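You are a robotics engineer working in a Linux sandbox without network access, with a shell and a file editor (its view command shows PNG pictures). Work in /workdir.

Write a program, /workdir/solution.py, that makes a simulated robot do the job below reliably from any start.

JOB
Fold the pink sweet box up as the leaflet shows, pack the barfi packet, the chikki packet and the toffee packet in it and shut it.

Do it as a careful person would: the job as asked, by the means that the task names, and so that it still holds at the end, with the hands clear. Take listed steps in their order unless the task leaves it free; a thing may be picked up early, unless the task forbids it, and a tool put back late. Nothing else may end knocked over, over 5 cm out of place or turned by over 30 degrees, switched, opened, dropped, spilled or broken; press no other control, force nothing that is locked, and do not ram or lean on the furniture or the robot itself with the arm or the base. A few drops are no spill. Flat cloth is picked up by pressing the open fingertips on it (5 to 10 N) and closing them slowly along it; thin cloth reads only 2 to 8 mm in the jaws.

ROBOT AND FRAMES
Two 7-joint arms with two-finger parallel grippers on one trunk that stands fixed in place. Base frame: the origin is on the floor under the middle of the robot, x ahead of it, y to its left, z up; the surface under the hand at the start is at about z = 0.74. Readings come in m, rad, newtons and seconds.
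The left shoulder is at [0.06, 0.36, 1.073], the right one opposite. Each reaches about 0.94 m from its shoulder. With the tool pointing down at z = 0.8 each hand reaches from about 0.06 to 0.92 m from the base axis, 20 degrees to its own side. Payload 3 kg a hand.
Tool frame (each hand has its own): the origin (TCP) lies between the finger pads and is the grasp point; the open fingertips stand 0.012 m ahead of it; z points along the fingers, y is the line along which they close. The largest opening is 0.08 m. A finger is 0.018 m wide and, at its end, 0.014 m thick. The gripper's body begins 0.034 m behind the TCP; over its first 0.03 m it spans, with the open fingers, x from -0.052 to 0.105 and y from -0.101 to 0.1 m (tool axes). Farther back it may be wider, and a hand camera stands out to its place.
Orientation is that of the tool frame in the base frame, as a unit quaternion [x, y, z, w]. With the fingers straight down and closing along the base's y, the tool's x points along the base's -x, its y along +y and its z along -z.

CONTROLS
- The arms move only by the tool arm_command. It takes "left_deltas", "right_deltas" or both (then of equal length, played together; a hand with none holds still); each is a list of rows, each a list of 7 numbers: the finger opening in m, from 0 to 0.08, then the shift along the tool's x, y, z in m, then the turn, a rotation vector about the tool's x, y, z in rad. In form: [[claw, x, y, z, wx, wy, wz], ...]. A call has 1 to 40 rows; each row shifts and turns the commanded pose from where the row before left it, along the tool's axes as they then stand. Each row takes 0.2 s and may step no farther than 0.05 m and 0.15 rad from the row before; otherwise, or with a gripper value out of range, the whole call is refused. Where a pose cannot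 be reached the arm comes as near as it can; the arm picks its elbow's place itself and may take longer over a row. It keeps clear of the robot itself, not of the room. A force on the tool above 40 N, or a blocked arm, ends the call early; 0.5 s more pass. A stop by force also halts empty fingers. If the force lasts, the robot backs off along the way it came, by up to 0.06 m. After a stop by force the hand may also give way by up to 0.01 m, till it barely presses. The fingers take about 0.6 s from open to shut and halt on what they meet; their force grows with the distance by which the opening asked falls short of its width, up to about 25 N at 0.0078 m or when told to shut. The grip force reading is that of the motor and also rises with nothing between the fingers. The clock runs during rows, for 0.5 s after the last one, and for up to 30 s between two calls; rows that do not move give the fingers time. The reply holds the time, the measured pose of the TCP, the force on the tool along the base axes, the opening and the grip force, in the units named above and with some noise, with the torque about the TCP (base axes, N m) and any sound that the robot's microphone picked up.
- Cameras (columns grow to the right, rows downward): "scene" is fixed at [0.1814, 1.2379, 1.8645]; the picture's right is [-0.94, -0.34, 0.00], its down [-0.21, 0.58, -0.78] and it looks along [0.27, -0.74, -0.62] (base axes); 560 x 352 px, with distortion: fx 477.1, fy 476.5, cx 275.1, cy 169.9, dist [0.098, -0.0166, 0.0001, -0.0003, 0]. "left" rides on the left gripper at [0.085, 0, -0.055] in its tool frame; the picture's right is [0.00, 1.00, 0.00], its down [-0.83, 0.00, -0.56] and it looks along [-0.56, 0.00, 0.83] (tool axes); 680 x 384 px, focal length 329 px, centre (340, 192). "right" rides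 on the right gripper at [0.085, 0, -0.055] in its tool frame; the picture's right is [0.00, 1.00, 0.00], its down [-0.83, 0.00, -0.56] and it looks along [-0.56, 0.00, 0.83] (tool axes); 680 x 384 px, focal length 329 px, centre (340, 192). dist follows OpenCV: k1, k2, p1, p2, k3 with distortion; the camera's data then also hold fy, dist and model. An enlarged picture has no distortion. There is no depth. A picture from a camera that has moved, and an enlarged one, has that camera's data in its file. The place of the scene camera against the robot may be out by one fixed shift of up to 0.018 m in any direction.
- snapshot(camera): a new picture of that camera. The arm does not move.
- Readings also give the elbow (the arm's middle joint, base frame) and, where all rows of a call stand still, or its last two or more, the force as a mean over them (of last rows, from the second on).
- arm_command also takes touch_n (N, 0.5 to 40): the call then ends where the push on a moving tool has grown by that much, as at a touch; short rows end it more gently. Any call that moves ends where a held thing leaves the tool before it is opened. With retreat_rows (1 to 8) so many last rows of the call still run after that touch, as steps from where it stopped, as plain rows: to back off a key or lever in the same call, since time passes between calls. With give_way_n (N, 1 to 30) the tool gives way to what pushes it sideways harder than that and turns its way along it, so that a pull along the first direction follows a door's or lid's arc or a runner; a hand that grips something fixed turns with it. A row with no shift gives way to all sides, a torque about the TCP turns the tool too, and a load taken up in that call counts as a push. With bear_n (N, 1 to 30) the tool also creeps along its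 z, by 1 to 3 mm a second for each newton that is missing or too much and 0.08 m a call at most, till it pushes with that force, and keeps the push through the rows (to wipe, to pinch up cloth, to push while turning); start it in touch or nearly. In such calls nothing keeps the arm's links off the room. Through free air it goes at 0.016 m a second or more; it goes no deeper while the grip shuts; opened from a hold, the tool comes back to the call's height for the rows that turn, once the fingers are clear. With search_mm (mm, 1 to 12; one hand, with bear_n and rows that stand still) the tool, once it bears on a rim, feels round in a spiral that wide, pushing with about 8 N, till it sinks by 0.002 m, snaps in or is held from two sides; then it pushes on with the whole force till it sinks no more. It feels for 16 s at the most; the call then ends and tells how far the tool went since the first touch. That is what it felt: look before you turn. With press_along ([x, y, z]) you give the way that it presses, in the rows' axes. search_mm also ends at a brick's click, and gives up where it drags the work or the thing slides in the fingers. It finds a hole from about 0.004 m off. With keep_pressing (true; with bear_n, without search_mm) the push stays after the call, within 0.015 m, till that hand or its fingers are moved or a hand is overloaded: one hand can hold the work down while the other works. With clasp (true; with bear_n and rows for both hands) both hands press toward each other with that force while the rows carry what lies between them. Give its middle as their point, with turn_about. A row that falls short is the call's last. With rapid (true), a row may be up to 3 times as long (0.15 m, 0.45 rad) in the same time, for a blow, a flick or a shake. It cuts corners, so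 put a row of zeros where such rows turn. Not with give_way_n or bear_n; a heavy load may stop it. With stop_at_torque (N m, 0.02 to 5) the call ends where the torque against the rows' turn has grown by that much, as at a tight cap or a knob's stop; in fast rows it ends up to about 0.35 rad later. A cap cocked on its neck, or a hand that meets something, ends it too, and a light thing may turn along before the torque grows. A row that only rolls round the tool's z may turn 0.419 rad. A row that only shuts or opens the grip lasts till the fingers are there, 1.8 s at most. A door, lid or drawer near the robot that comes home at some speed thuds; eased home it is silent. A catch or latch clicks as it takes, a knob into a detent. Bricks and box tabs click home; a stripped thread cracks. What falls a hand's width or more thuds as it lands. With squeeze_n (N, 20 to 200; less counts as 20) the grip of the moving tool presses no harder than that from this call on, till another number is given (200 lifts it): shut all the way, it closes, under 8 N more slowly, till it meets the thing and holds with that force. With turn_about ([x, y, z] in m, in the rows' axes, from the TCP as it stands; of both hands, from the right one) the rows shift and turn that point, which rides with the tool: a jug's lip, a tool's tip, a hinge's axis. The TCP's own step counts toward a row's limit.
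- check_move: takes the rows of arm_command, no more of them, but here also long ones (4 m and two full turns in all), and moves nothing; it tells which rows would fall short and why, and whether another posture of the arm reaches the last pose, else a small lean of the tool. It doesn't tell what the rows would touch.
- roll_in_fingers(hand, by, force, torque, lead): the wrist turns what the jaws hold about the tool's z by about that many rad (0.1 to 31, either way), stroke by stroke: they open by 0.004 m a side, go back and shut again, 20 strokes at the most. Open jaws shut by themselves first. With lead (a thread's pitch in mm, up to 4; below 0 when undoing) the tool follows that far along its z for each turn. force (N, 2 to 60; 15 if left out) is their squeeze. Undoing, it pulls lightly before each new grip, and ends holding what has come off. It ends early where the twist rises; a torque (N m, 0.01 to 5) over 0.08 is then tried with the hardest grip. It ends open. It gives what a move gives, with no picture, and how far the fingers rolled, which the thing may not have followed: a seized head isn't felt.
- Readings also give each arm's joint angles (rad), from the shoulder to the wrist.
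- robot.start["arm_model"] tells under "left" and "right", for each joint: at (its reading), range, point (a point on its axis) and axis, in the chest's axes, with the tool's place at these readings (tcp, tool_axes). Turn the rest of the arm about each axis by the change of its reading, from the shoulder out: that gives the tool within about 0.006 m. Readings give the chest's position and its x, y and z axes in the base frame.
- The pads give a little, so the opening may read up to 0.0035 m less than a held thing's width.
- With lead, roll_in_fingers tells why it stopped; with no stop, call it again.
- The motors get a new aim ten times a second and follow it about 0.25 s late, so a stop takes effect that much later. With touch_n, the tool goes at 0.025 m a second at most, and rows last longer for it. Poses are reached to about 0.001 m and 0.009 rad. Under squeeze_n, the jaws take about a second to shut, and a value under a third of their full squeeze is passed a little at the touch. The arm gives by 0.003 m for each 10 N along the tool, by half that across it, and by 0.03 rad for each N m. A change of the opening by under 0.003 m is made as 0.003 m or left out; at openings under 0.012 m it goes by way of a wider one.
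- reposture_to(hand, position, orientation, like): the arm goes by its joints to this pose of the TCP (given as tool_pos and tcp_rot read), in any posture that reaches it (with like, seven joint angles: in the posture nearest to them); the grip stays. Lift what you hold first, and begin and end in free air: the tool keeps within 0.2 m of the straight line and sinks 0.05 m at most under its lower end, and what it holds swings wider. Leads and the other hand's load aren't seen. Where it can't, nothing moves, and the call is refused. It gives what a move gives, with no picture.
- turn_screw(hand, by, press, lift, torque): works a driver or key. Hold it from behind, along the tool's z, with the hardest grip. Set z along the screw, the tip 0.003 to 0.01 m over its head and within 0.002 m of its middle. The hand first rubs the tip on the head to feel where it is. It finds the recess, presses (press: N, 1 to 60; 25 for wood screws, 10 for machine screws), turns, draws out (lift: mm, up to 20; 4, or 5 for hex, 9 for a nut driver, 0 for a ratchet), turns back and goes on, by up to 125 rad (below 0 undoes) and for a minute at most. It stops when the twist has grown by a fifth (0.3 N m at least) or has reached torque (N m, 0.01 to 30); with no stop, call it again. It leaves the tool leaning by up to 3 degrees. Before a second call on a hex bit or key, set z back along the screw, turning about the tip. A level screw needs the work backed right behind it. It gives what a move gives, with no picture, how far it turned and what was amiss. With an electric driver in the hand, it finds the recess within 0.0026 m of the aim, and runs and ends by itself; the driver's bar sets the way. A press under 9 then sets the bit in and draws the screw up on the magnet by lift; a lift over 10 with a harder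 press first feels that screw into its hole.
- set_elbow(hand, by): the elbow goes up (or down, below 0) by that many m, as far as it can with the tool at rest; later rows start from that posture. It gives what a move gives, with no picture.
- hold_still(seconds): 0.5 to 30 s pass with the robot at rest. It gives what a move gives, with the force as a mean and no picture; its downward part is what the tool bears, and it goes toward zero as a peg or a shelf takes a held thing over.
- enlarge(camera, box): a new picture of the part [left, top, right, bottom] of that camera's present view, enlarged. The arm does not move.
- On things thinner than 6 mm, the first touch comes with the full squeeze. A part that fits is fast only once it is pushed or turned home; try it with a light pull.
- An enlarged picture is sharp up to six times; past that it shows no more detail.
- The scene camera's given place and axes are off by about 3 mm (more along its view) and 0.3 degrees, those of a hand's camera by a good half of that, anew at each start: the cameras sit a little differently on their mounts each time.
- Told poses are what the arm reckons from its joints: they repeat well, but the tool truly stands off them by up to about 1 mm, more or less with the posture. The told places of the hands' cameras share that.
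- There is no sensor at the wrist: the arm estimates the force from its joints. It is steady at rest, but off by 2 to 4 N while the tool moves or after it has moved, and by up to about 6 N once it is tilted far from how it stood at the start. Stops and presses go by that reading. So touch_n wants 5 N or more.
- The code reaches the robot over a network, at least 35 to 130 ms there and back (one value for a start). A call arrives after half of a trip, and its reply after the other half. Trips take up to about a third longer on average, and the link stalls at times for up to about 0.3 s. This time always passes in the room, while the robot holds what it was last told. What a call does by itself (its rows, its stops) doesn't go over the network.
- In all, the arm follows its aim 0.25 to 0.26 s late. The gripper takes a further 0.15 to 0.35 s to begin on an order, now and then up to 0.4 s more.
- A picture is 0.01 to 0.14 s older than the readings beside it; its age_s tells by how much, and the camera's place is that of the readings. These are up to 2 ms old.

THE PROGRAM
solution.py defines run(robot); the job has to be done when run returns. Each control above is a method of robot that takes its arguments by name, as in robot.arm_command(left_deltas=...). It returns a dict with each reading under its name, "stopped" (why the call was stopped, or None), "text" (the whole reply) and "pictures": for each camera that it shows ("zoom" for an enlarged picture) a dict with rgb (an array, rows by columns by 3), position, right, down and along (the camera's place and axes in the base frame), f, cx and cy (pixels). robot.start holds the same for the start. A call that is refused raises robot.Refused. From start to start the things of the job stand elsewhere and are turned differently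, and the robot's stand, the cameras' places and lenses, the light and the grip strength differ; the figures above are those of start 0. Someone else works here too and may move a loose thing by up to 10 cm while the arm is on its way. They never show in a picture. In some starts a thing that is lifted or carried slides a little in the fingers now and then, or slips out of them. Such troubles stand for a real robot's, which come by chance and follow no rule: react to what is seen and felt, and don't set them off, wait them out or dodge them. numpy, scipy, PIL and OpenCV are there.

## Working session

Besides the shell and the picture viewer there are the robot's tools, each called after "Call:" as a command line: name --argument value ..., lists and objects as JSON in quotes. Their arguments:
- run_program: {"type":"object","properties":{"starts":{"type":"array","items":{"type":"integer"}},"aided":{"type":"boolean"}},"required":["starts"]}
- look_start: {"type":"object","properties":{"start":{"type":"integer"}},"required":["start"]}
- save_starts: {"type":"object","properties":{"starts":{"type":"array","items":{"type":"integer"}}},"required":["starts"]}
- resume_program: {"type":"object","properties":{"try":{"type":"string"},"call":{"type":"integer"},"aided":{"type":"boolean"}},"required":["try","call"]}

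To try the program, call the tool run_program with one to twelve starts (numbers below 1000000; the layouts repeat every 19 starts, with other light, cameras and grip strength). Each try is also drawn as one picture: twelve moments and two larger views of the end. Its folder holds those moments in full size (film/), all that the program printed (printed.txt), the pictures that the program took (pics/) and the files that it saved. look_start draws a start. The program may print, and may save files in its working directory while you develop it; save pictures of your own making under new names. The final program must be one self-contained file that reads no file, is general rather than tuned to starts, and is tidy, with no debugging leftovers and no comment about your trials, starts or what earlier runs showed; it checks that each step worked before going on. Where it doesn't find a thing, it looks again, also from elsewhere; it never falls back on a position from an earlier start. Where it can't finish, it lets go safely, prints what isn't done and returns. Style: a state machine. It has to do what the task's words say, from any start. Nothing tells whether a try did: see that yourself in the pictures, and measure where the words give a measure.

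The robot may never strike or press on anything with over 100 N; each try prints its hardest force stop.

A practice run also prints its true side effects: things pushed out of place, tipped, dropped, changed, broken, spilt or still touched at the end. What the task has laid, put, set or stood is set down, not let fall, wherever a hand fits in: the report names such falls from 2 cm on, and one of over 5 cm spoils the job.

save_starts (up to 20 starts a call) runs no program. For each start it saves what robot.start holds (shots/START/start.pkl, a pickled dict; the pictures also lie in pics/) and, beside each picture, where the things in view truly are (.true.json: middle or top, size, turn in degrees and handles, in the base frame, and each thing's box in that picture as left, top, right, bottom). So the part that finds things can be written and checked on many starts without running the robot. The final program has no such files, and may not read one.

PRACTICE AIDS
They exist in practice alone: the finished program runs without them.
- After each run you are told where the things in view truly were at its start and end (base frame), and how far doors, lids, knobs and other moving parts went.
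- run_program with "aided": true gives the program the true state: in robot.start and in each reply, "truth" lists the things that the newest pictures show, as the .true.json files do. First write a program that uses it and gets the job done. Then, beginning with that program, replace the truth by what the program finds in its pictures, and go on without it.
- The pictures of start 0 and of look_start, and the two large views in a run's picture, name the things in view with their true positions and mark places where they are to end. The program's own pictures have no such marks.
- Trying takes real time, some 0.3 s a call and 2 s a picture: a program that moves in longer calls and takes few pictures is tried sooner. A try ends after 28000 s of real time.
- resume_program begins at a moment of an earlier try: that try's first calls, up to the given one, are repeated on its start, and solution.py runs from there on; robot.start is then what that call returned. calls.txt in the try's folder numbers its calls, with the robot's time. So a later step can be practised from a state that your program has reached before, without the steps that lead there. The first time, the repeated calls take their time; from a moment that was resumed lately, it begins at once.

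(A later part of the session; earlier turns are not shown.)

```bash
cd /workdir && cat src/c_vision.py
```

```text
# ---------------------------------------------------------------- vision

class Picture:
    """A hand camera's picture; mount is the camera's offset (mm) and turn on its bracket."""

    def __init__(self, data, mount=np.zeros(6), hands=()):
        self.rgb = cv2.GaussianBlur(data["rgb"].astype(np.float32), (0, 0), 0.7)
        self.size = vec(*self.rgb.shape[1::-1])
        self.focal, self.centre = data["f"], vec(data["cx"], data["cy"]) - 0.5
        self.told = (1000 * np.array(data["position"]),
                     np.array([data["right"], data["down"], data["along"]]))
        self.hands = hands
        self.remount(mount)
        r, g, b = cv2.split(self.rgb)
        light, magenta = r + g + b + 30, np.minimum(r + b - 2 * g, r - g)
        self.layers = np.dstack([light, magenta, np.clip((magenta / light - 0.025) / 0.04, 0, 1)])

    def remount(self, mount):
        position, axes = self.told
        self.position, self.axes = position + mount[:3] @ axes, turn(mount[3:]) @ axes

    def project(self, points):
        q = (points - self.position) @ self.axes.T
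        return self.centre + self.focal * q[..., :2] / np.maximum(q[..., 2:], 1)

    def on_level(self, pixels, z):
        """Where the rays through these pixels meet a level plane."""
        rays = np.insert((pixels - self.centre) / self.focal, 2, 1, axis=-1) @ self.axes
        return self.position + rays * (z - self.position[2]) / np.minimum(rays[..., 2:], -1e-3)

    def shows(self, points, margin=4):
        """Which points lie within the picture and are not hidden by a hand."""
        pixels = self.project(points)
        seen = ((pixels > margin) & (pixels < self.size - margin)).all(-1)
        for tcp, R, blocks in self.hands:
            start = (self.position - tcp) @ R
            rays = (points - self.position) @ R + 1e-9
            for block in blocks:
                a, b = (block[:, 0] - start) / rays, (block[:, 1] - start) / rays
                enter, leave = np.minimum(a, b).max(-1), np.maximum(a, b).min(-1)
                seen &= ~((enter < leave) & (enter > 0) & (enter < 1))
        return seen

    def sample(self, pixels, image=None):
        xy = pixels.reshape(-1, pixels.shape[-2], 2).astype(np.float32)
        image = self.layers if image is None else image
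        values = cv2.remap(image, xy, None, cv2.INTER_LINEAR, borderMode=cv2.BORDER_REPLICATE)
        return values.reshape(pixels.shape[:-1] + image.shape[2:])

    def card_edges(self, pixels, normals, reach):
        """Along each normal: how far off the clearest edge of pink card is, and how clear."""
        steps = np.arange(-reach - 2.5, reach + 2.6, 0.5)
        light, magenta, pink = np.moveaxis(
            self.sample(pixels[:, None] + normals[:, None] * steps[:, None]), -1, 0)
        inside, outside = slice(2, -6), slice(6, -2)
        total = light[:, inside] + light[:, outside]
        hue = (magenta[:, inside] - magenta[:, outside]) / total / 0.025
        shade = np.abs(light[:, inside] - light[:, outside]) / total / 0.12
        return best_peaks(np.maximum(hue, shade) * pink[:, :-8], steps[4:-4], reach)


def best_peaks(response, steps, reach):
    """In each row the place and height of the best peak, near ones being preferred."""
    before, middle, after = response[:, :-2], response[:, 1:-1], response[:, 2:]
    worth = np.tanh(middle) * (1 - 0.4 * np.abs(steps[1:-1]) / reach)
    worth[(middle < before) | (middle < after)] = 0
    best = np.arange(len(worth)), worth.argmax(1)
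    bend = np.maximum(2 * middle[best] - before[best] - after[best], 1e-6)
    fine = np.clip((after[best] - before[best]) / bend / 2, -0.5, 0.5)
    return steps[1:-1][best[1]] + fine / 2, np.minimum(middle[best], 1) * (worth[best] > 0)


def least_squares_step(pixels_at, x, normals, offsets, weights, prior, spread):
    """One Gauss-Newton step that moves outline pixels along their normals onto found edges."""
    here = pixels_at(x)
    J = np.array([((pixels_at(x + 0.01 * e) - here) * normals).sum(1) / 0.01
                  for e in np.eye(len(x))]).T
    A = (J.T * weights) @ J + np.diag(spread ** -2.0)
    return x + np.linalg.solve(A, (J.T * weights) @ offsets + (prior - x) / spread ** 2)


class Card:
    """Points on the outlines and faces of the panels, to compare a box with a picture."""

    GRID_ZERO = vec(130, 250)

    def __init__(self):
        edges, faces = [], []
        self.masks = np.zeros((len(PANELS), 500, 430), np.uint8)
        for i, (_, point, axis, outline) in enumerate(PANELS.values()):
            corners = np.array(outline, float)
            cv2.fillPoly(self.masks[i], [np.round(corners + self.GRID_ZERO).astype(np.int32)], 1)
            way = np.sign(cv2.contourArea(corners.astype(np.float32), True))
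            for a, b in zip(corners, np.roll(corners, -1, 0)):
                length = np.linalg.norm(b - a)
                along, count = (b - a) / length, max(1, round(length / 6))
                for p in a + np.outer(np.arange(count) + 0.5, b - a) / count:
                    edges.append((i, *p, 0, way * along[1], -way * along[0], 0, self.crease(i, p)))
            core = cv2.erode(self.masks[i], np.ones((9, 9), np.uint8))[::12, ::12]
            faces += [(i, *(p * 12 - self.GRID_ZERO), 0) for p in np.argwhere(core)[:, ::-1]]
        edges, faces = np.array(edges), np.array(faces)
        self.edge_panel, self.edge_point = edges[:, 0].astype(int), edges[:, 1:4]
        self.edge_out, self.edge_crease = edges[:, 4:7], edges[:, 7].astype(int)
        self.face_panel, self.face_point = faces[:, 0].astype(int), faces[:, 1:]

    @staticmethod
    def crease(panel, p):
        """Number of the panel whose hinge runs through this outline point; 0 on a cut edge."""
        for k, (name, (parent, _, _, outline)) in enumerate(PANELS.items()):
            if parent and list(PANELS)[panel] in (name, parent):
                other = outline if k != panel else PANELS[parent][3]
                if cv2.pointPolygonTest(np.float32(other), tuple(p), True) > -0.6:
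                    return k
        return 0

    @staticmethod
    def place(frames, panel, points):
        return np.einsum("nij,nj->ni", frames[0][panel], points) + frames[1][panel]

    def visible(self, frames, picture, panel, points):
        """The points on the face that is turned to the camera, and which of them it sees."""
        R, t = frames
        eye = np.einsum("kji,kj->ki", R, picture.position - t)
        points = points + np.outer(np.sign(eye[panel, 2]) * HALF_CARD, Z)
        world = self.place(frames, panel, points)
        local = (world - t[:, None]) @ R
        face = (np.sign(eye[:, 2]) * HALF_CARD)[:, None]
        share = (face - local[..., 2]) / (eye[:, 2:] - local[..., 2] + 1e-9)
        hit = local[..., :2] + share[..., None] * (eye[:, None, :2] - local[..., :2])
        cell = np.clip(np.round(hit + self.GRID_ZERO), 0, (429, 499)).astype(int)
        covered = self.masks[np.arange(len(R))[:, None], cell[..., 1], cell[..., 0]] > 0
        return points, ~(covered & (share > 0.003) & (share < 1)).any(0) & picture.shows(world)

    def outline(self, box, picture):
        """The visible outline: panels, points on them, pixels, outward normals and weights."""
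        frames, panel = box.frames(), self.edge_panel
        bend = np.abs([0, *box.angles.values()])[self.edge_crease]
        mitred = self.edge_point + self.edge_out * HALF_CARD * sin(bend)[:, None]
        points, seen = self.visible(frames, picture, panel, mitred)
        pixels, inward, along = (picture.project(self.place(frames, panel, points + step))
                                 for step in (0, -self.edge_out, np.cross(Z, self.edge_out)))
        normals = (along - pixels)[:, ::-1] * (1, -1)
        length = np.linalg.norm(normals, axis=1) + 1e-9
        depth = ((pixels - inward) * normals).sum(1) / length
        normals *= (np.sign(depth) / length)[:, None]
        weights = np.where(self.edge_crease, 0.4, 1) * np.minimum(length, 1)
        keep = seen & (np.abs(depth) > 0.12) & ((bend > 35) | (self.edge_crease == 0))
        return panel[keep], points[keep], pixels[keep], normals[keep], weights[keep]

    def faces(self, box, picture):
        frames = box.frames()
        points, seen = self.visible(frames, picture, self.face_panel, self.face_point)
        return self.place(frames, self.face_panel, points)[seen]

    def evidence(self, box, picture):
        """How much of the picture speaks for this box, and the share of its outline found."""
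        _, _, pixels, normals, weights = self.outline(box, picture)
        faces = self.faces(box, picture)
        if len(pixels) < 10 or len(faces) < 10:
            return 0.0, 0.0
        found = picture.card_edges(pixels, normals, 1.5)[1] @ weights
        not_pink = (1 - picture.sample(picture.project(faces))[:, 2]).sum()
        return found - 0.3 * weights.sum() - 0.7 * not_pink, found / weights.sum()

    def edge_offsets(self, box, picture, reach):
        panel, points, pixels, normals, weights = self.outline(box, picture)
        if len(pixels) < 10:
            return panel, points, normals, 0 * weights, 0 * weights
        offsets, clear = picture.card_edges(pixels, normals, reach)
        return panel, points, normals, offsets, 0.5 * weights * clear ** 2 / (1 + (3 * offsets / reach) ** 2)

    def refine(self, box, picture, loose, reaches=(8, 6, 4, 3, 2, 2)):
        """Fit the box's place, and its creases within their spreads, to the picture's edges."""
        def build(x):
            return box.placed(*x[:3]).folded(dict(zip(loose, x[3:])))

        x = prior = vec(*box.origin[:2], box.yaw, *(box.angles[name] for name in loose))
        for reach in reaches:
            panel, points, *found = self.edge_offsets(build(x), picture, reach)
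            x = least_squares_step(
                lambda y: picture.project(self.place(build(y).frames(), panel, points)),
                x, *found, prior, vec(10, 10, 5, *loose.values()))
        return build(x)

    def scan(self, box, picture, creases, low, high):
        """The common fold of these creases that suits the picture best."""
        return max((box.folded(dict.fromkeys(creases, a)) for a in np.arange(low, high + 1, 2.5)),
                   key=lambda b: self.evidence(b, picture)[0])

    def track(self, box, picture, creases, span):
        """Fit a box that stands about right; the creases named may be anywhere in the span."""
        if box.angles["right inner wall"] > 45:
            loose, swinging = dict.fromkeys(("lid", "flap", "left wing", "right wing"), 3), ("lid", "flap")
        else:
            loose, swinging = {name: 3 for name in HINGES if "wall" not in name}, ("back", "front")
        box = self.refine(box, picture, loose)
        for name in swinging:
            if abs(box.angles[name]) > 10 and name not in creases:
                box = self.scan(box, picture, [name], box.angles[name] - 20, box.angles[name] + 20)
        if creases:
            box = self.scan(box, picture, creases, *span)
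        return self.refine(box, picture, loose, (6, 4, 3, 2, 2))

    def locate(self, box, picture, creases=(), span=None, shapes=({},), shift=110, swing=32):
        """The box as the picture shows it, moved or not, and the share of its outline found."""
        guesses = [box.folded(shape) for shape in shapes]
        found = [self.track(b, picture, creases, span) for b in guesses]
        if max(self.evidence(b, picture)[1] for b in found) < 0.7:
            found += [self.track(b, picture, creases, span)
                      for guess in guesses for b in self.search(guess, picture, shift, swing)]
        best = max(found, key=lambda b: self.evidence(b, picture)[0])
        return best, self.evidence(best, picture)[1]

    def search(self, box, picture, shift, swing):
        """Places near the box's own at which its faces best cover what is pink."""
        faces = box.from_base(self.place(box.frames(), self.face_panel, self.face_point))[::5]
        pink = cv2.GaussianBlur(picture.layers[..., 2], (0, 0), 3)
        pink[[0, -1]] = pink[:, [0, -1]] = 0.6
        steps = np.arange(-shift, shift + 1, 7.0)
        origins = box.origin + np.stack(np.meshgrid(steps, steps, 0), -1).reshape(-1, 3)
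        ranked = []
        for yaw in box.yaw + np.arange(-swing, swing + 1, 4.0):
            points = origins[:, None] + faces @ turn(Z, yaw).T
            cover = picture.sample(picture.project(points), pink).mean(1)
            ranked += [(cover[i], *origins[i, :2], yaw) for i in np.argsort(cover)[-12:]]
        places = []
        for _, *place in sorted(ranked, reverse=True):
            if len(places) < 6 and all(np.abs(np.subtract(place, p) * (1, 1, 2)).max() > 12 for p in places):
                places.append(place)
        return [box.placed(*place) for place in places]

    def calibrate(self, box, views):
        """From (side, picture) views of the flat blank: its place and both cameras' mounts."""
        def build(x):
            mounts = {LEFT: x[4:10], RIGHT: x[10:]}
            for side, picture in views:
                picture.remount(mounts[side])
            return Box(x[:3], x[3]), mounts

        def pixels_at(x):
            frames = build(x)[0].frames()
            return np.vstack([picture.project(self.place(frames, *edges[:2]))
                              for (_, picture), edges in zip(views, found)])

        x = prior = vec(*box.origin, box.yaw, *np.zeros(12))
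        spread = vec(20, 20, 0.8, 5, *2 * [1.6, 1.6, 3.5, 0.18, 0.18, 0.18])
        for reach in (10, 8, 6, 4, 3, 2, 2):
            found = [self.edge_offsets(build(x)[0], picture, reach) for _, picture in views]
            normals, offsets, weights = (np.concatenate([f[k] for f in found]) for k in (2, 3, 4))
            x = least_squares_step(pixels_at, x, normals, offsets, 0.4 * weights, prior, spread)
        return build(x)


def plan_grid(x0, x1, y0, y1, z, cell):
    return np.stack(np.meshgrid(np.arange(x0, x1, cell), np.arange(y0, y1, cell), z), -1)[:, :, 0]


def pink_middle(picture, z):
    """The middle of the largest pink patch on the table, or None."""
    grid = plan_grid(200, 1000, -500, 700, z, 4)
    pink = (picture.sample(picture.project(grid))[..., 2] > 0.7) & picture.shows(grid)
    count, labels, stats, _ = cv2.connectedComponentsWithStats(pink.astype(np.uint8))
    if count > 1 and stats[1:, cv2.CC_STAT_AREA].max() > 2000:
        return grid[labels == 1 + stats[1:, cv2.CC_STAT_AREA].argmax()].mean(0)
    return None


def leaflet_foot(picture, blank_faces, y0, y1):
    """The least x of the leaflet standing behind the blank, between y0 and y1."""
    x, _, z = blank_faces.mean(0)
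    grid = plan_grid(x + 60, x + 600, y0 - 300, y1 + 100, z, 4)
    light, _, pink = np.moveaxis(picture.sample(picture.project(grid)), -1, 0)
    card_light = np.median(picture.sample(picture.project(blank_faces))[:, 0])
    paper = ((light > 0.9 * card_light) & (pink < 0.7) & picture.shows(grid)).astype(np.uint8)
    paper = cv2.morphologyEx(paper, cv2.MORPH_OPEN, np.ones((3, 3)))
    paper = cv2.morphologyEx(paper, cv2.MORPH_CLOSE, np.ones((3, 3)))
    count, labels, stats, _ = cv2.connectedComponentsWithStats(paper)
    sheet = np.isin(labels, [k for k in range(1, count) if stats[k, cv2.CC_STAT_AREA] > 600])
    sheet &= (grid[..., 1] > y0) & (grid[..., 1] < y1)
    return grid[sheet][:, 0].min() if sheet.any() else np.inf


class Packet:
    """A flat packet with a coloured wrapper; a place is its top's middle and its yaw."""

    THICK, LABEL = 16.0, vec(0.93, 0.816, 0)

    def __init__(self, name, length, width, colour):
        self.name, self.length, self.width, self.colour = name, length, width, colour

    def wrapper(self, picture):
        """Per pixel: the wrapper's colour, from about 0 to 1, and how white it is."""
        light = picture.layers[..., 0]
        return np.dstack([self.colour(*cv2.split(picture.rgb), light) / light, picture.rgb.min(2) + 10])

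    def guess(self, picture, middle, reach):
        """The place round this middle where a rim of the packet's size and colour lies."""
        x, y, z = middle
        grid = plan_grid(x - reach, x + reach, y - reach, y + reach, z, 2)
        colour, light = np.moveaxis(picture.sample(picture.project(grid), self.wrapper(picture)), -1, 0)
        shown = picture.shows(grid)
        colour = np.float32(np.clip(colour, 0, 1) * shown)
        label = np.float32(np.clip(2 * light / np.median(light) - 2, 0, 1) * shown)
        offsets, best = plan_grid(-76, 77, -76, 77, 0, 2), (-np.inf, None)
        for yaw in range(0, 180, 5):
            beyond = (np.abs(offsets @ turn(Z, yaw))[..., :2] - (self.length / 2, self.width / 2)).max(-1)
            rim, around, inside = (np.float32(m) / m.sum() for m in (
                (beyond > -6) & (beyond < 2), (beyond > 8) & (beyond < 16), beyond < -6))
            coloured = cv2.filter2D(colour, -1, rim - around, borderType=cv2.BORDER_CONSTANT)
            labelled = cv2.filter2D(label, -1, inside - around, borderType=cv2.BORDER_CONSTANT)
            score = coloured * (1 + np.maximum(labelled, 0))
            if score.max() > best[0]:
                best = score.max(), vec(*grid.reshape(-1, 3)[score.argmax()], yaw)
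        return best[1]

    def outline(self, place, picture):
        """Points of the silhouette and the label's border, their outward ways, which are which."""
        eye = (picture.position - place[:3]) @ turn(Z, place[3])
        points, outward = [], []
        half = vec(self.length / 2, self.width / 2, 0)
        for out, along in ((U, V), (-U, V), (V, U), (-V, U)):
            low = -self.THICK * Z * ((eye - out * half) @ out > 0)
            for k in np.linspace(-0.8, 0.8, round(half @ along / 3)):
                p = (out + k * along) * half
                points += [p + low, p * self.LABEL]
                outward += [out, out]
        return np.array(points), np.array(outward), np.arange(len(points)) % 2 == 1

    def fit(self, picture, place):
        """The place fitted to the picture's edges, and the share of the outline found."""
        def world(x, local):
            return x[:3] + local @ turn(Z, x[3]).T

        image, x = self.wrapper(picture), place
        for reach in (16, 12, 9, 6, 4, 3, 2):
            points, outward, on_label = self.outline(x, picture)
            pixels, along = (picture.project(world(x, points + d)) for d in (0, np.cross(Z, outward)))
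            normals = (along - pixels)[:, ::-1] * (-1, 1)
            normals /= np.linalg.norm(normals, axis=1, keepdims=True) + 1e-9
            steps = np.arange(-reach - 1, reach + 1.1, 0.5)
            colour, light = np.moveaxis(
                picture.sample(pixels[:, None] + normals[:, None] * steps[:, None], image), -1, 0)
            darker = (light[:, :-2] - light[:, 2:]) / light.max(1, keepdims=True) / 0.12
            rim = np.clip(3 * np.roll(colour, -4, 1)[:, 1:-1] + 0.5, 0, 1)
            paler = (colour[:, :-2] - colour[:, 2:]) / 0.15 * np.clip(3 * colour[:, :-2] + 0.5, 0, 1)
            offsets, clear = best_peaks(np.where(on_label[:, None], darker * rim, paler), steps[1:-1], reach)
            shown = picture.shows(world(x, points))
            weights = shown * np.where(on_label, 1, 0.1) * clear ** 2 / (1 + (3 * offsets / reach) ** 2)
            x = least_squares_step(lambda y: picture.project(world(y, points)), x, normals, offsets,
                                   weights, place, vec(15, 15, 15, 8))
        return x, ((clear > 0.3) & shown).mean()


PACKETS = (
    Packet("barfi", 105, 54, lambda r, g, b, light: 7 * np.minimum(g - r, g - b) - 0.1 * light),
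    Packet("chikki", 110, 46, lambda r, g, b, light: 4 * np.min([r - b, 3 * (r - g), 4 * (g - b)], 0) - light),
    Packet("toffee", 95, 50, lambda r, g, b, light: 7 * np.minimum(b - r, b - g)))
```

```bash
cd /workdir && cat src/d_folds.py
```

```text
# ---------------------------------------------------------------- the folds
# Card springs back by about 60 degrees, so each crease is overfolded and held for a while.

def outer_edge(R, toward, opening):
    """The outer edge of the fingertip that lies toward this direction."""
    return vec(0, np.sign(toward @ R[:, 1]) * (opening / 2 + FINGER), 12)


def on_arc(hinge, outward, angle, radius, off=0.0):
    """A point of a panel that is folded up from the table; off is toward its outside."""
    return (vec(*hinge, HALF_CARD) + outward * (radius * cos(angle) + off * sin(angle))
            + Z * (radius * sin(angle) - off * cos(angle)))


def lift_edge(arms, side, hinge, outward, length, upright, newtons, opening, top, lean_rate):
    """Push a fingertip against a flat panel's free edge and take the edge up with it."""
    point, R = outer_edge(upright, -outward, opening), tilt(upright, -outward, 8)
    p = vec(*hinge, 0) + outward * (length + 6)
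    arms.travel(side, pose(p + 90 * Z, R, opening, point), pose(p + 8 * Z, R, None, point), step=30)
    arms.move(side, pose(p - 2.4 * Z, R, None, point), step=3)
    p[2] = max(arms.where(side, point)[2] - 0.2, -0.7)
    arms.move(side, pose(p, R, None, point))
    push = {"bear_n": newtons, "press_along": (R.T @ -outward).tolist()}
    arms.move(side, *7 * [pose(p, R, None, point)], **push)
    offset = arms.where(side, point) - on_arc(hinge, outward, 0, length)
    if offset @ outward > -8:
        arms.move(side, *[pose(on_arc(hinge, outward, a, length) + offset,
                               tilt(upright, -outward, 8 + lean_rate * a), None, point)
                          for a in range(4, top + 1, 4)], **push)
    arms.travel(side, pose(arms.where(side, point) + 30 * outward + 5 * Z, upright, None, point), step=10)


def push_front_over(arms, side):
    """Get a finger under the lifted front wall and push the wall well past upright."""
    hinge, R = (-HINGE_U, 50 * side), facing(90 * side)

    def at(angle, radius=59.4, shift=0):
        p = on_arc(hinge, -U, angle, radius, HALF_CARD)
        if angle < 90 and radius < 70:
            p = on_arc(hinge, -U, angle, 70.4, HALF_CARD) + U
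            p[2] = max(2.5, p[2] - 10)
        return pose(p + shift, R, 80, outer_edge(R, U, 80))

    arms.travel(side, at(10, shift=90 * Z - 9 * U), at(10, shift=-9 * U), step=25)
    arms.move(side, *[at(a) for a in range(10, 143, 6)], step=8)
    arms.wait(7)
    arms.move(side, at(127), at(107, 62), at(92, 67), at(80, 95), step=10)


def hook_back_up(arms):
    """With the front wall in the right hand: tip the blank and get the left jaws round the flap."""
    def hook(u, v, z, lean):
        return pose((u, v, z), turn(Z, 12) @ facing(180, 0, lean), 80, (9, 40, 0))

    def tipped(angle, slack):
        Q = turn(V, angle)
        p = vec(-HINGE_U + 348 * (1 - cos(angle)) - slack, 0, HALF_CARD + 348 * sin(angle))
        return pose(p + Q @ (-1, -62, 45), Q @ facing(-90, 0, -18))

    arms.travel(LEFT, hook(220, 230, 140, 40))
    arms.move(RIGHT, tipped(3, 3), tipped(8, 8), tipped(16, 8), tipped(24, 8), tipped(32, 8), step=15, swing=2.5)
    arms.travel(LEFT, hook(255, 150, 60, 40), hook(255, 110, 23, 40))
    arms.move(LEFT, hook(247, 77, 23, 40), step=6)
    if arms.width(RIGHT) < 1.5:
        raise Failed("the front wall slipped from the fingers")
    way_down = ((28, 34, 46), (22, 48, 58), (14, 60, 70), (6, 70, 80), (0, 70, 80))
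    arms.move_both({LEFT: [hook(255 - a / 4, 77, z, lean) for a, z, lean in way_down],
                    RIGHT: [tipped(a, a / 4) for a, _, _ in way_down]}, step=12)


def swing_back_up(arms):
    """With the flap in the left jaws and the floor held: swing the back wall upright."""
    def at(angle, shift=0):
        return pose(on_arc((HINGE_U, 77), U, angle, 201) + shift,
                    turn(Z, 12) @ facing(180, 0, max(70, 85 - angle / 4)), 80, (9, 40, 0))

    arms.move(LEFT, *[at(a) for a in range(28, 99, 10)], step=25)
    arms.wait(4)
    arms.move(LEFT, *[at(a) for a in range(88, 41, -10)], step=25)
    arms.move(LEFT, at(43, vec(0, 90, 10)), pose((130, 230, 270), facing(180, 0, 20)))


def push_back_over(arms):
    """Reach behind the half-raised lid and push the back wall well past upright."""
    def behind(p, azimuth=0, lean=0):
        return pose(p, facing(azimuth, lean), 0, (-9, 0, 12.6))

    def at(angle, radius):
        return behind(on_arc((HINGE_U, 15), U, angle, radius, HALF_CARD), 0, np.clip(angle / 4 - 10, 0, 20))

    swing = [at(a, 218) for a in range(41, 122, 8)]
    slide = [at(121 + 9 * k, 218 - 160 * k) for k in (0.25, 0.5, 0.75, 1)]
    arms.travel(LEFT, pose((130, 130, 290), facing(90), 0), behind((190, 60, 250), 30),
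                behind((255, 15, 195)), behind((255, 15, 120)))
    arms.move(LEFT, *swing, step=25)
    arms.move(LEFT, *slide, step=15)
    arms.move(LEFT, at(138, 58), at(146, 58), at(154, 58), step=2)
    arms.wait(7)
    arms.move(LEFT, *slide[::-1], *swing[:3:-1], step=25)
    arms.move(LEFT, behind((130, 15, 275), 0, 8), behind((60, 200, 290), 60))


# ear angle: turn of the hand, its lean, height, radius, opening, outward lean, back wall's angle
BACK_EAR_PATH = np.array([
    [-5, 0, 42, 42, 40, 44, 0, 83], [15, 5, 38, 43, 40, 36, 0, 86], [30, 22, 29, 46, 39, 24, 0, 87],
    [45, 42, 21, 44, 39, 20, 0, 87], [60, 62, 15, 43, 39, 20, 0, 86], [90, 90, 8, 40, 40, 20, 6, 82],
    [120, 90, 4, 39, 41, 20, 12, 75], [150, 90, 3, 39, 42, 20, 12, 71]], float)


def fold_back_ear(arms, side):
    """Take the ear between the fingers, under the lid's wing, and turn it inward."""
    def at(angle, shift=0):
        swivel, lean, z, radius, opening, out, wall = (
            np.interp(angle, BACK_EAR_PATH[:, 0], column) for column in BACK_EAR_PATH.T[1:])
        R = tilt(facing(side * (90 + swivel)), vec(-sin(swivel), side * cos(swivel), 0), lean)
        R = tilt(R, side * V, out)
        ahead = radius * sin(angle) - HALF_CARD * cos(angle)
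        p = vec(HINGE_U + ((z - HALF_CARD) * cos(wall) - ahead) / sin(wall),
                side * (EAR_V + radius * cos(angle) + HALF_CARD * sin(angle)), z)
        rear = np.sign(vec(cos(swivel), side * sin(swivel), 0) @ R[:, 1])
        return pose(p + shift, R, opening, (-9 * np.clip((angle - swivel) / 10, 0, 1), rear * opening / 2, 12))

    R = facing(90 * side, 0, 42 * side)
    arms.travel(side, pose((42, 170 * side, 120), R, 80), pose((42, 162 * side, 46), R),
                pose((42, 130 * side, 42), R), step=25)
    arms.set_jaws(side, 44)
    for first, last in ((-5, 30), (30, 60), (60, 90), (90, 149)):
        arms.move(side, *[at(a) for a in np.linspace(first, last, 5)], step=8)
    arms.wait(6)
    R = facing(180, -6, 14 * side)
    arms.move(side, at(120), at(90), at(90, vec(-20, 0, 5)), pose((0, 82 * side, 82), R),
              pose((-5, 175 * side, 100), R), step=12)
    arms.move(side, pose((-30, 190 * side, 140), facing(90 * side, 0, 10 * side)))


def fold_front_ear(arms, side, top=148):
    """Sweep the ear inward with one finger, then squeeze it toward the front wall."""
    R, z = facing(90 * side, 0, 6 * side), 36

    def at(angle, shift=0):
        u = -HINGE_U + 39 * sin(angle) - HALF_CARD * cos(angle)
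        u -= 30 + FINGER / 2 * (1 + np.clip(4 * cos(angle), -1, 1))
        v = EAR_V + 39 * cos(angle) + HALF_CARD * sin(angle) + 9 * min(4 * sin(angle), 1)
        return pose(vec(u, side * v, z) + shift, R, 60)

    gap = 2 * HALF_CARD + 39 * sin(top)
    arms.travel(side, at(0, 80 * Z - 12 * U), at(0, -12 * U), step=30)
    arms.move(side, *[at(a) for a in range(0, 121, 10)], step=8)
    arms.move(side, pose((gap / 2 - 55.4, side * (EAR_V + 9 + 39 * cos(top)), z), R, gap), step=2)
    arms.wait(7)
    arms.move(side, pose((-45, 80 * side, z), R, 40), step=3)
    arms.move(side, pose((-45, 112 * side, z), R), step=8)
    arms.move(side, pose((-45, 112 * side, 100), R), pose((-45, 170 * side, 140), R), step=20)


def pull_back_upright(arms, side):
    """Draw the back wall forward by the lid's wing, so that its ears stand level."""
    R = facing(90 * side, 0, 12 * side)

    def at(u, v, z):
        return pose((u, side * v, z), R, 80, (0, 40 * np.sign(R[0, 1]), 12))

    arms.travel(side, at(60, 190, 170), at(125, 175, 125), at(125, 122, 125), step=30)
    arms.move(side, at(42, 122, 125), step=12)
    arms.move(side, at(85, 122, 125), at(85, 175, 130), step=15)


def raise_side(arms, side):
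    """Raise the side panel with the inner finger, then stand it up with the outer one."""
    def inner(v, z, lean=0):
        return pose((-4, side * v, z), facing(180, 0, side * lean), 65, (0, -side * (32.5 + FINGER), 12))

    def outer(v, z, lean, opening):
        return pose((-4, side * v, z), facing(180, 0, side * lean), opening, (0, side * opening / 2, 12))

    lift_edge(arms, side, (0, 167 * side), side * V, 72.3, facing(180), 8, 65, 64, 0.35)
    arms.move(side, inner(250, 30), inner(250, 5), step=10)
    arms.move(side, inner(236, 5), inner(231, 13), inner(226, 28, 4), step=5)
    arms.move(side, inner(217, 50, 10), inner(204, 71, 17), inner(185, 90, 25), inner(159, 105, 33),
              inner(128, 112, 40), inner(98, 108, 45), step=8)
    arms.move(side, outer(125, 43, 45, 65), outer(110, 45, 45, 70), outer(98, 45, 45, 80),
              outer(99, 36, 37, 80), step=8)


def crease_wall_top(arms, side):
    """Roll the palm over the wall's narrow top, so that both of its creases give."""
    R = facing(180, 0, 28 * side)
    arms.move(side, pose((-4, 89 * side, 86), R, None, PALM), step=8)
    arms.move(side, pose((-4, 89 * side, 72), R, None, PALM), step=3, touch_n=6)
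    for lean, inward, down, rounds in ((28, 3, 13, 8), (21, 2, 15, 2), (14, 1, 17, 2), (8, 0, 19, 2), (3, -2, 21, 5)):
        arms.palm_press(side, side * V, inward, down, facing(180, 0, lean * side), rounds)
    arms.wait(4)


def seat_wall(arms, side):
    """Pinch the double wall till its tabs are over the slots, then press them home with the palm."""
    R = facing(180)

    def astride(z, opening):
        return pose((-4, side * (97 - opening / 2), z), R, opening)

    arms.move(side, pose((-4, arms.where(side, PALM)[1], 33), R), step=3)
    arms.move(side, astride(32, 50), astride(31, 28), step=2)
    arms.move(side, *[astride(31 + k, 28 - 2.2 * k) for k in range(1, 8)])
    for _ in range(3):
        arms.nudge(side, -0.5 * side * V, 0)
        for _ in range(4):
            if arms.width(side) > 11.8:
                arms.nudge(side, 2 * Z)
                arms.nudge(side, -2 * Z)
        arms.bear_down(side, 0, rounds=2)
        arms.nudge(side, 0.8 * side * V - 0.5 * Z, 10.2)
        arms.palm_press(side, -side * V, 5, 23, R, 12)
        if arms.sounds.count("click") > 1:
            break
    arms.move(side, pose(arms.where(side) + 2 * Z, R, 24))
    arms.rise(side, 110)


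def fold_wing(arms, side, top=155):
    """With the hand on its side, sweep the upright lid's wing in and squeeze it to the lid."""
    R = facing(90 * side, 0, 80 * side)

    def at(angle, radius, opening, du=0, dv=0):
        p = (HINGE_U - radius * sin(angle) + HALF_CARD * cos(angle) + du,
             side * (83.6 + radius * cos(angle) + HALF_CARD * sin(angle) + dv), 133)
        return pose(p, R, opening, (0, -np.sign(R[0, 1]) * (opening / 2 + FINGER * (angle <= 90)), 12.6))

    for lean in (10, 35, 55, 70):
        arms.move(side, pose((40, 190 * side, 175), facing(90 * side, 0, lean * side), 60))
        arms.raise_elbow(side)
    arms.travel(side, at(0, 45, 60, 14, 40), at(0, 45, 60, 14), step=30)
    arms.move(side, *[at(*row) for row in (
        (0, 45, 60), (15, 45, 60, -3), (30, 45, 60, -5), (45, 46, 60, -5), (60, 47, 60, -4), (75, 49, 60, -2),
        (90, 50, 60), (105, 38, 60), (120, 40, 60))], step=6)
    arms.move(side, at(130, 39, 52), at(140, 39, 40), at(148, 39, 29),
              at(top, 39, 2 * HALF_CARD + 39 * sin(top)), step=4)
    arms.wait(6)
    arms.move(side, at(140, 39, 40), at(120, 40, 60), at(95, 38, 60), at(95, 38, 60, 0, 70),
              pose((20, 190 * side, 175), facing(90 * side, 0, 40 * side)), step=20)


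def on_lid(lid, radius):
    """A point on the lid of the finished tray; at 0 the lid stands upright, at 90 it is shut."""
    return vec(HINGE_U - radius * sin(lid), 0, RIM_Z + radius * cos(lid))


def fold_flap(arms):
    """Pinch the flap and keep it upright while the lid is laid back: that folds both creases."""
    def at(lid, lean=0, opening=None, lift=0):
        return pose(on_lid(lid, LID_LENGTH) + vec(-32 * sin(lean), 41, 32 * cos(lean) + lift),
                    facing(90, -lean), opening)

    lid, flap = arms.box.angles["lid"], arms.box.angles["flap"]
    arms.travel(LEFT, pose((20, 170, 270), facing(90), 50), at(lid, lift=62), step=30)
    arms.move(LEFT, at(lid, (lid + flap) / 2), step=20)
    arms.set_jaws(LEFT, 0)
    if arms.width(LEFT) < 1.5:
        raise Failed("the flap is not between the fingers")
    arms.move(LEFT, *[at(a) for a in np.linspace(lid, -90, 10)[1:]], at(-100, 7), at(-108, 15), at(-108, 22),
              step=12)
    arms.wait(6)
    arms.move(LEFT, at(-100, 10), at(-90, 3), at(-80), at(-70), step=12)
    arms.set_jaws(LEFT, 40)
    arms.rise(LEFT, 230)


def flap_guide(lid, flap, lean, radius=None, shift=0):
    """The left jaws astride the flap's crease: one finger drives the lid, one curls the flap."""
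    if radius is None and lid + lean < 0:
        radius = 47 / sin(lid + flap + lean)
    elif radius is None:
        radius = (50 * cos(lid + lean) - 2.5) / sin(flap)
    a = lid + flap
    p = on_lid(lid, LID_LENGTH) + min(radius, 49) * vec(-sin(a), 0, cos(a)) + HALF_CARD * vec(cos(a), 0, sin(a))
    p += vec(cos(lean), 0, -sin(lean)) * (25 + FINGER * np.clip((90 - lean - a) / 20, 0, 1))
    return pose(p + 30 * V + shift, facing(90, lean), 50, (0, 0, 12.6))


def lid_touch(lid, radius, lean, opening, finger, v):
    """A finger's front edge on the lid; finger is that edge's place across the hand."""
    p = on_lid(lid, radius) + HALF_CARD * vec(cos(lid), 0, sin(lid))
    return pose(p + v * V, facing(90, lean), opening, (0, finger * np.sign(facing(90)[0, 1]), 12.6))


# lid's angle, flap's angle, lean of the hand
TUCK_PATH = ((-35, 112, 25), (-28, 115, 24), (-15, 116, 21), (0, 117, 18), (10, 118, 14), (20, 119, 10),
             (30, 120, 3), (40, 120, -4), (46, 121, -9), (52, 121, -14), (56, 119, -17), (60, 115, -20))


def catch_lid(arms):
    """Get the fingers astride the flap's crease and curl the flap; gives the lid's angle then."""
    lid, flap = arms.box.angles["lid"], arms.box.angles["flap"]
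    if lid < -45:
        path = [(lid, flap, 0, 46), (-52, 85, 10, 47), (-45, 100, 18, 47), *TUCK_PATH[:2]]
    else:
        lids, _, leans = np.transpose(TUCK_PATH)
        lean = np.interp(lid + 12, lids, leans)
        path = [(lid, flap, lean), (lid + 8, 97, lean), (lid + 12, 116, lean)]
    arms.travel(LEFT, pose((90, 150, 280), facing(90), 50), flap_guide(*path[0], shift=8 * U + 60 * Z),
                flap_guide(*path[0], shift=8 * U + 6 * Z))
    arms.move(LEFT, *[flap_guide(*row) for row in path], step=8)
    return path[-1][0]


def tuck_flap(arms, lid):
    """Lower the lid from this angle till the flap is well behind the front wall."""
    arms.move(LEFT, *[flap_guide(*row) for row in TUCK_PATH if row[0] > lid], step=6)
    arms.move(LEFT, lid_touch(64, 57, -15, 50, 25, 30), lid_touch(70, 57, -8, 50, 25, 30), step=3)
    arms.wait(2)
    arms.nudge(LEFT, 20 * Z - 4 * U)
    arms.rise(LEFT, 200)


def press_lid(arms):
    """Press the tucked lid down level with the rim."""
    def at(lid):
        return lid_touch(lid, 88, 0, 0, -FINGER, 0)

    lid = min(arms.box.angles["lid"], 84)
    arms.travel(LEFT, pose((-20, 120, 200), facing(90), 0), at(lid - 35), at(lid - 8), step=25)
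    arms.move(LEFT, *[at(a) for a in np.linspace(lid, 92, 6)], step=3)
    arms.wait(6)
    arms.nudge(LEFT, 15 * Z)
    arms.rise(LEFT, 200)
```

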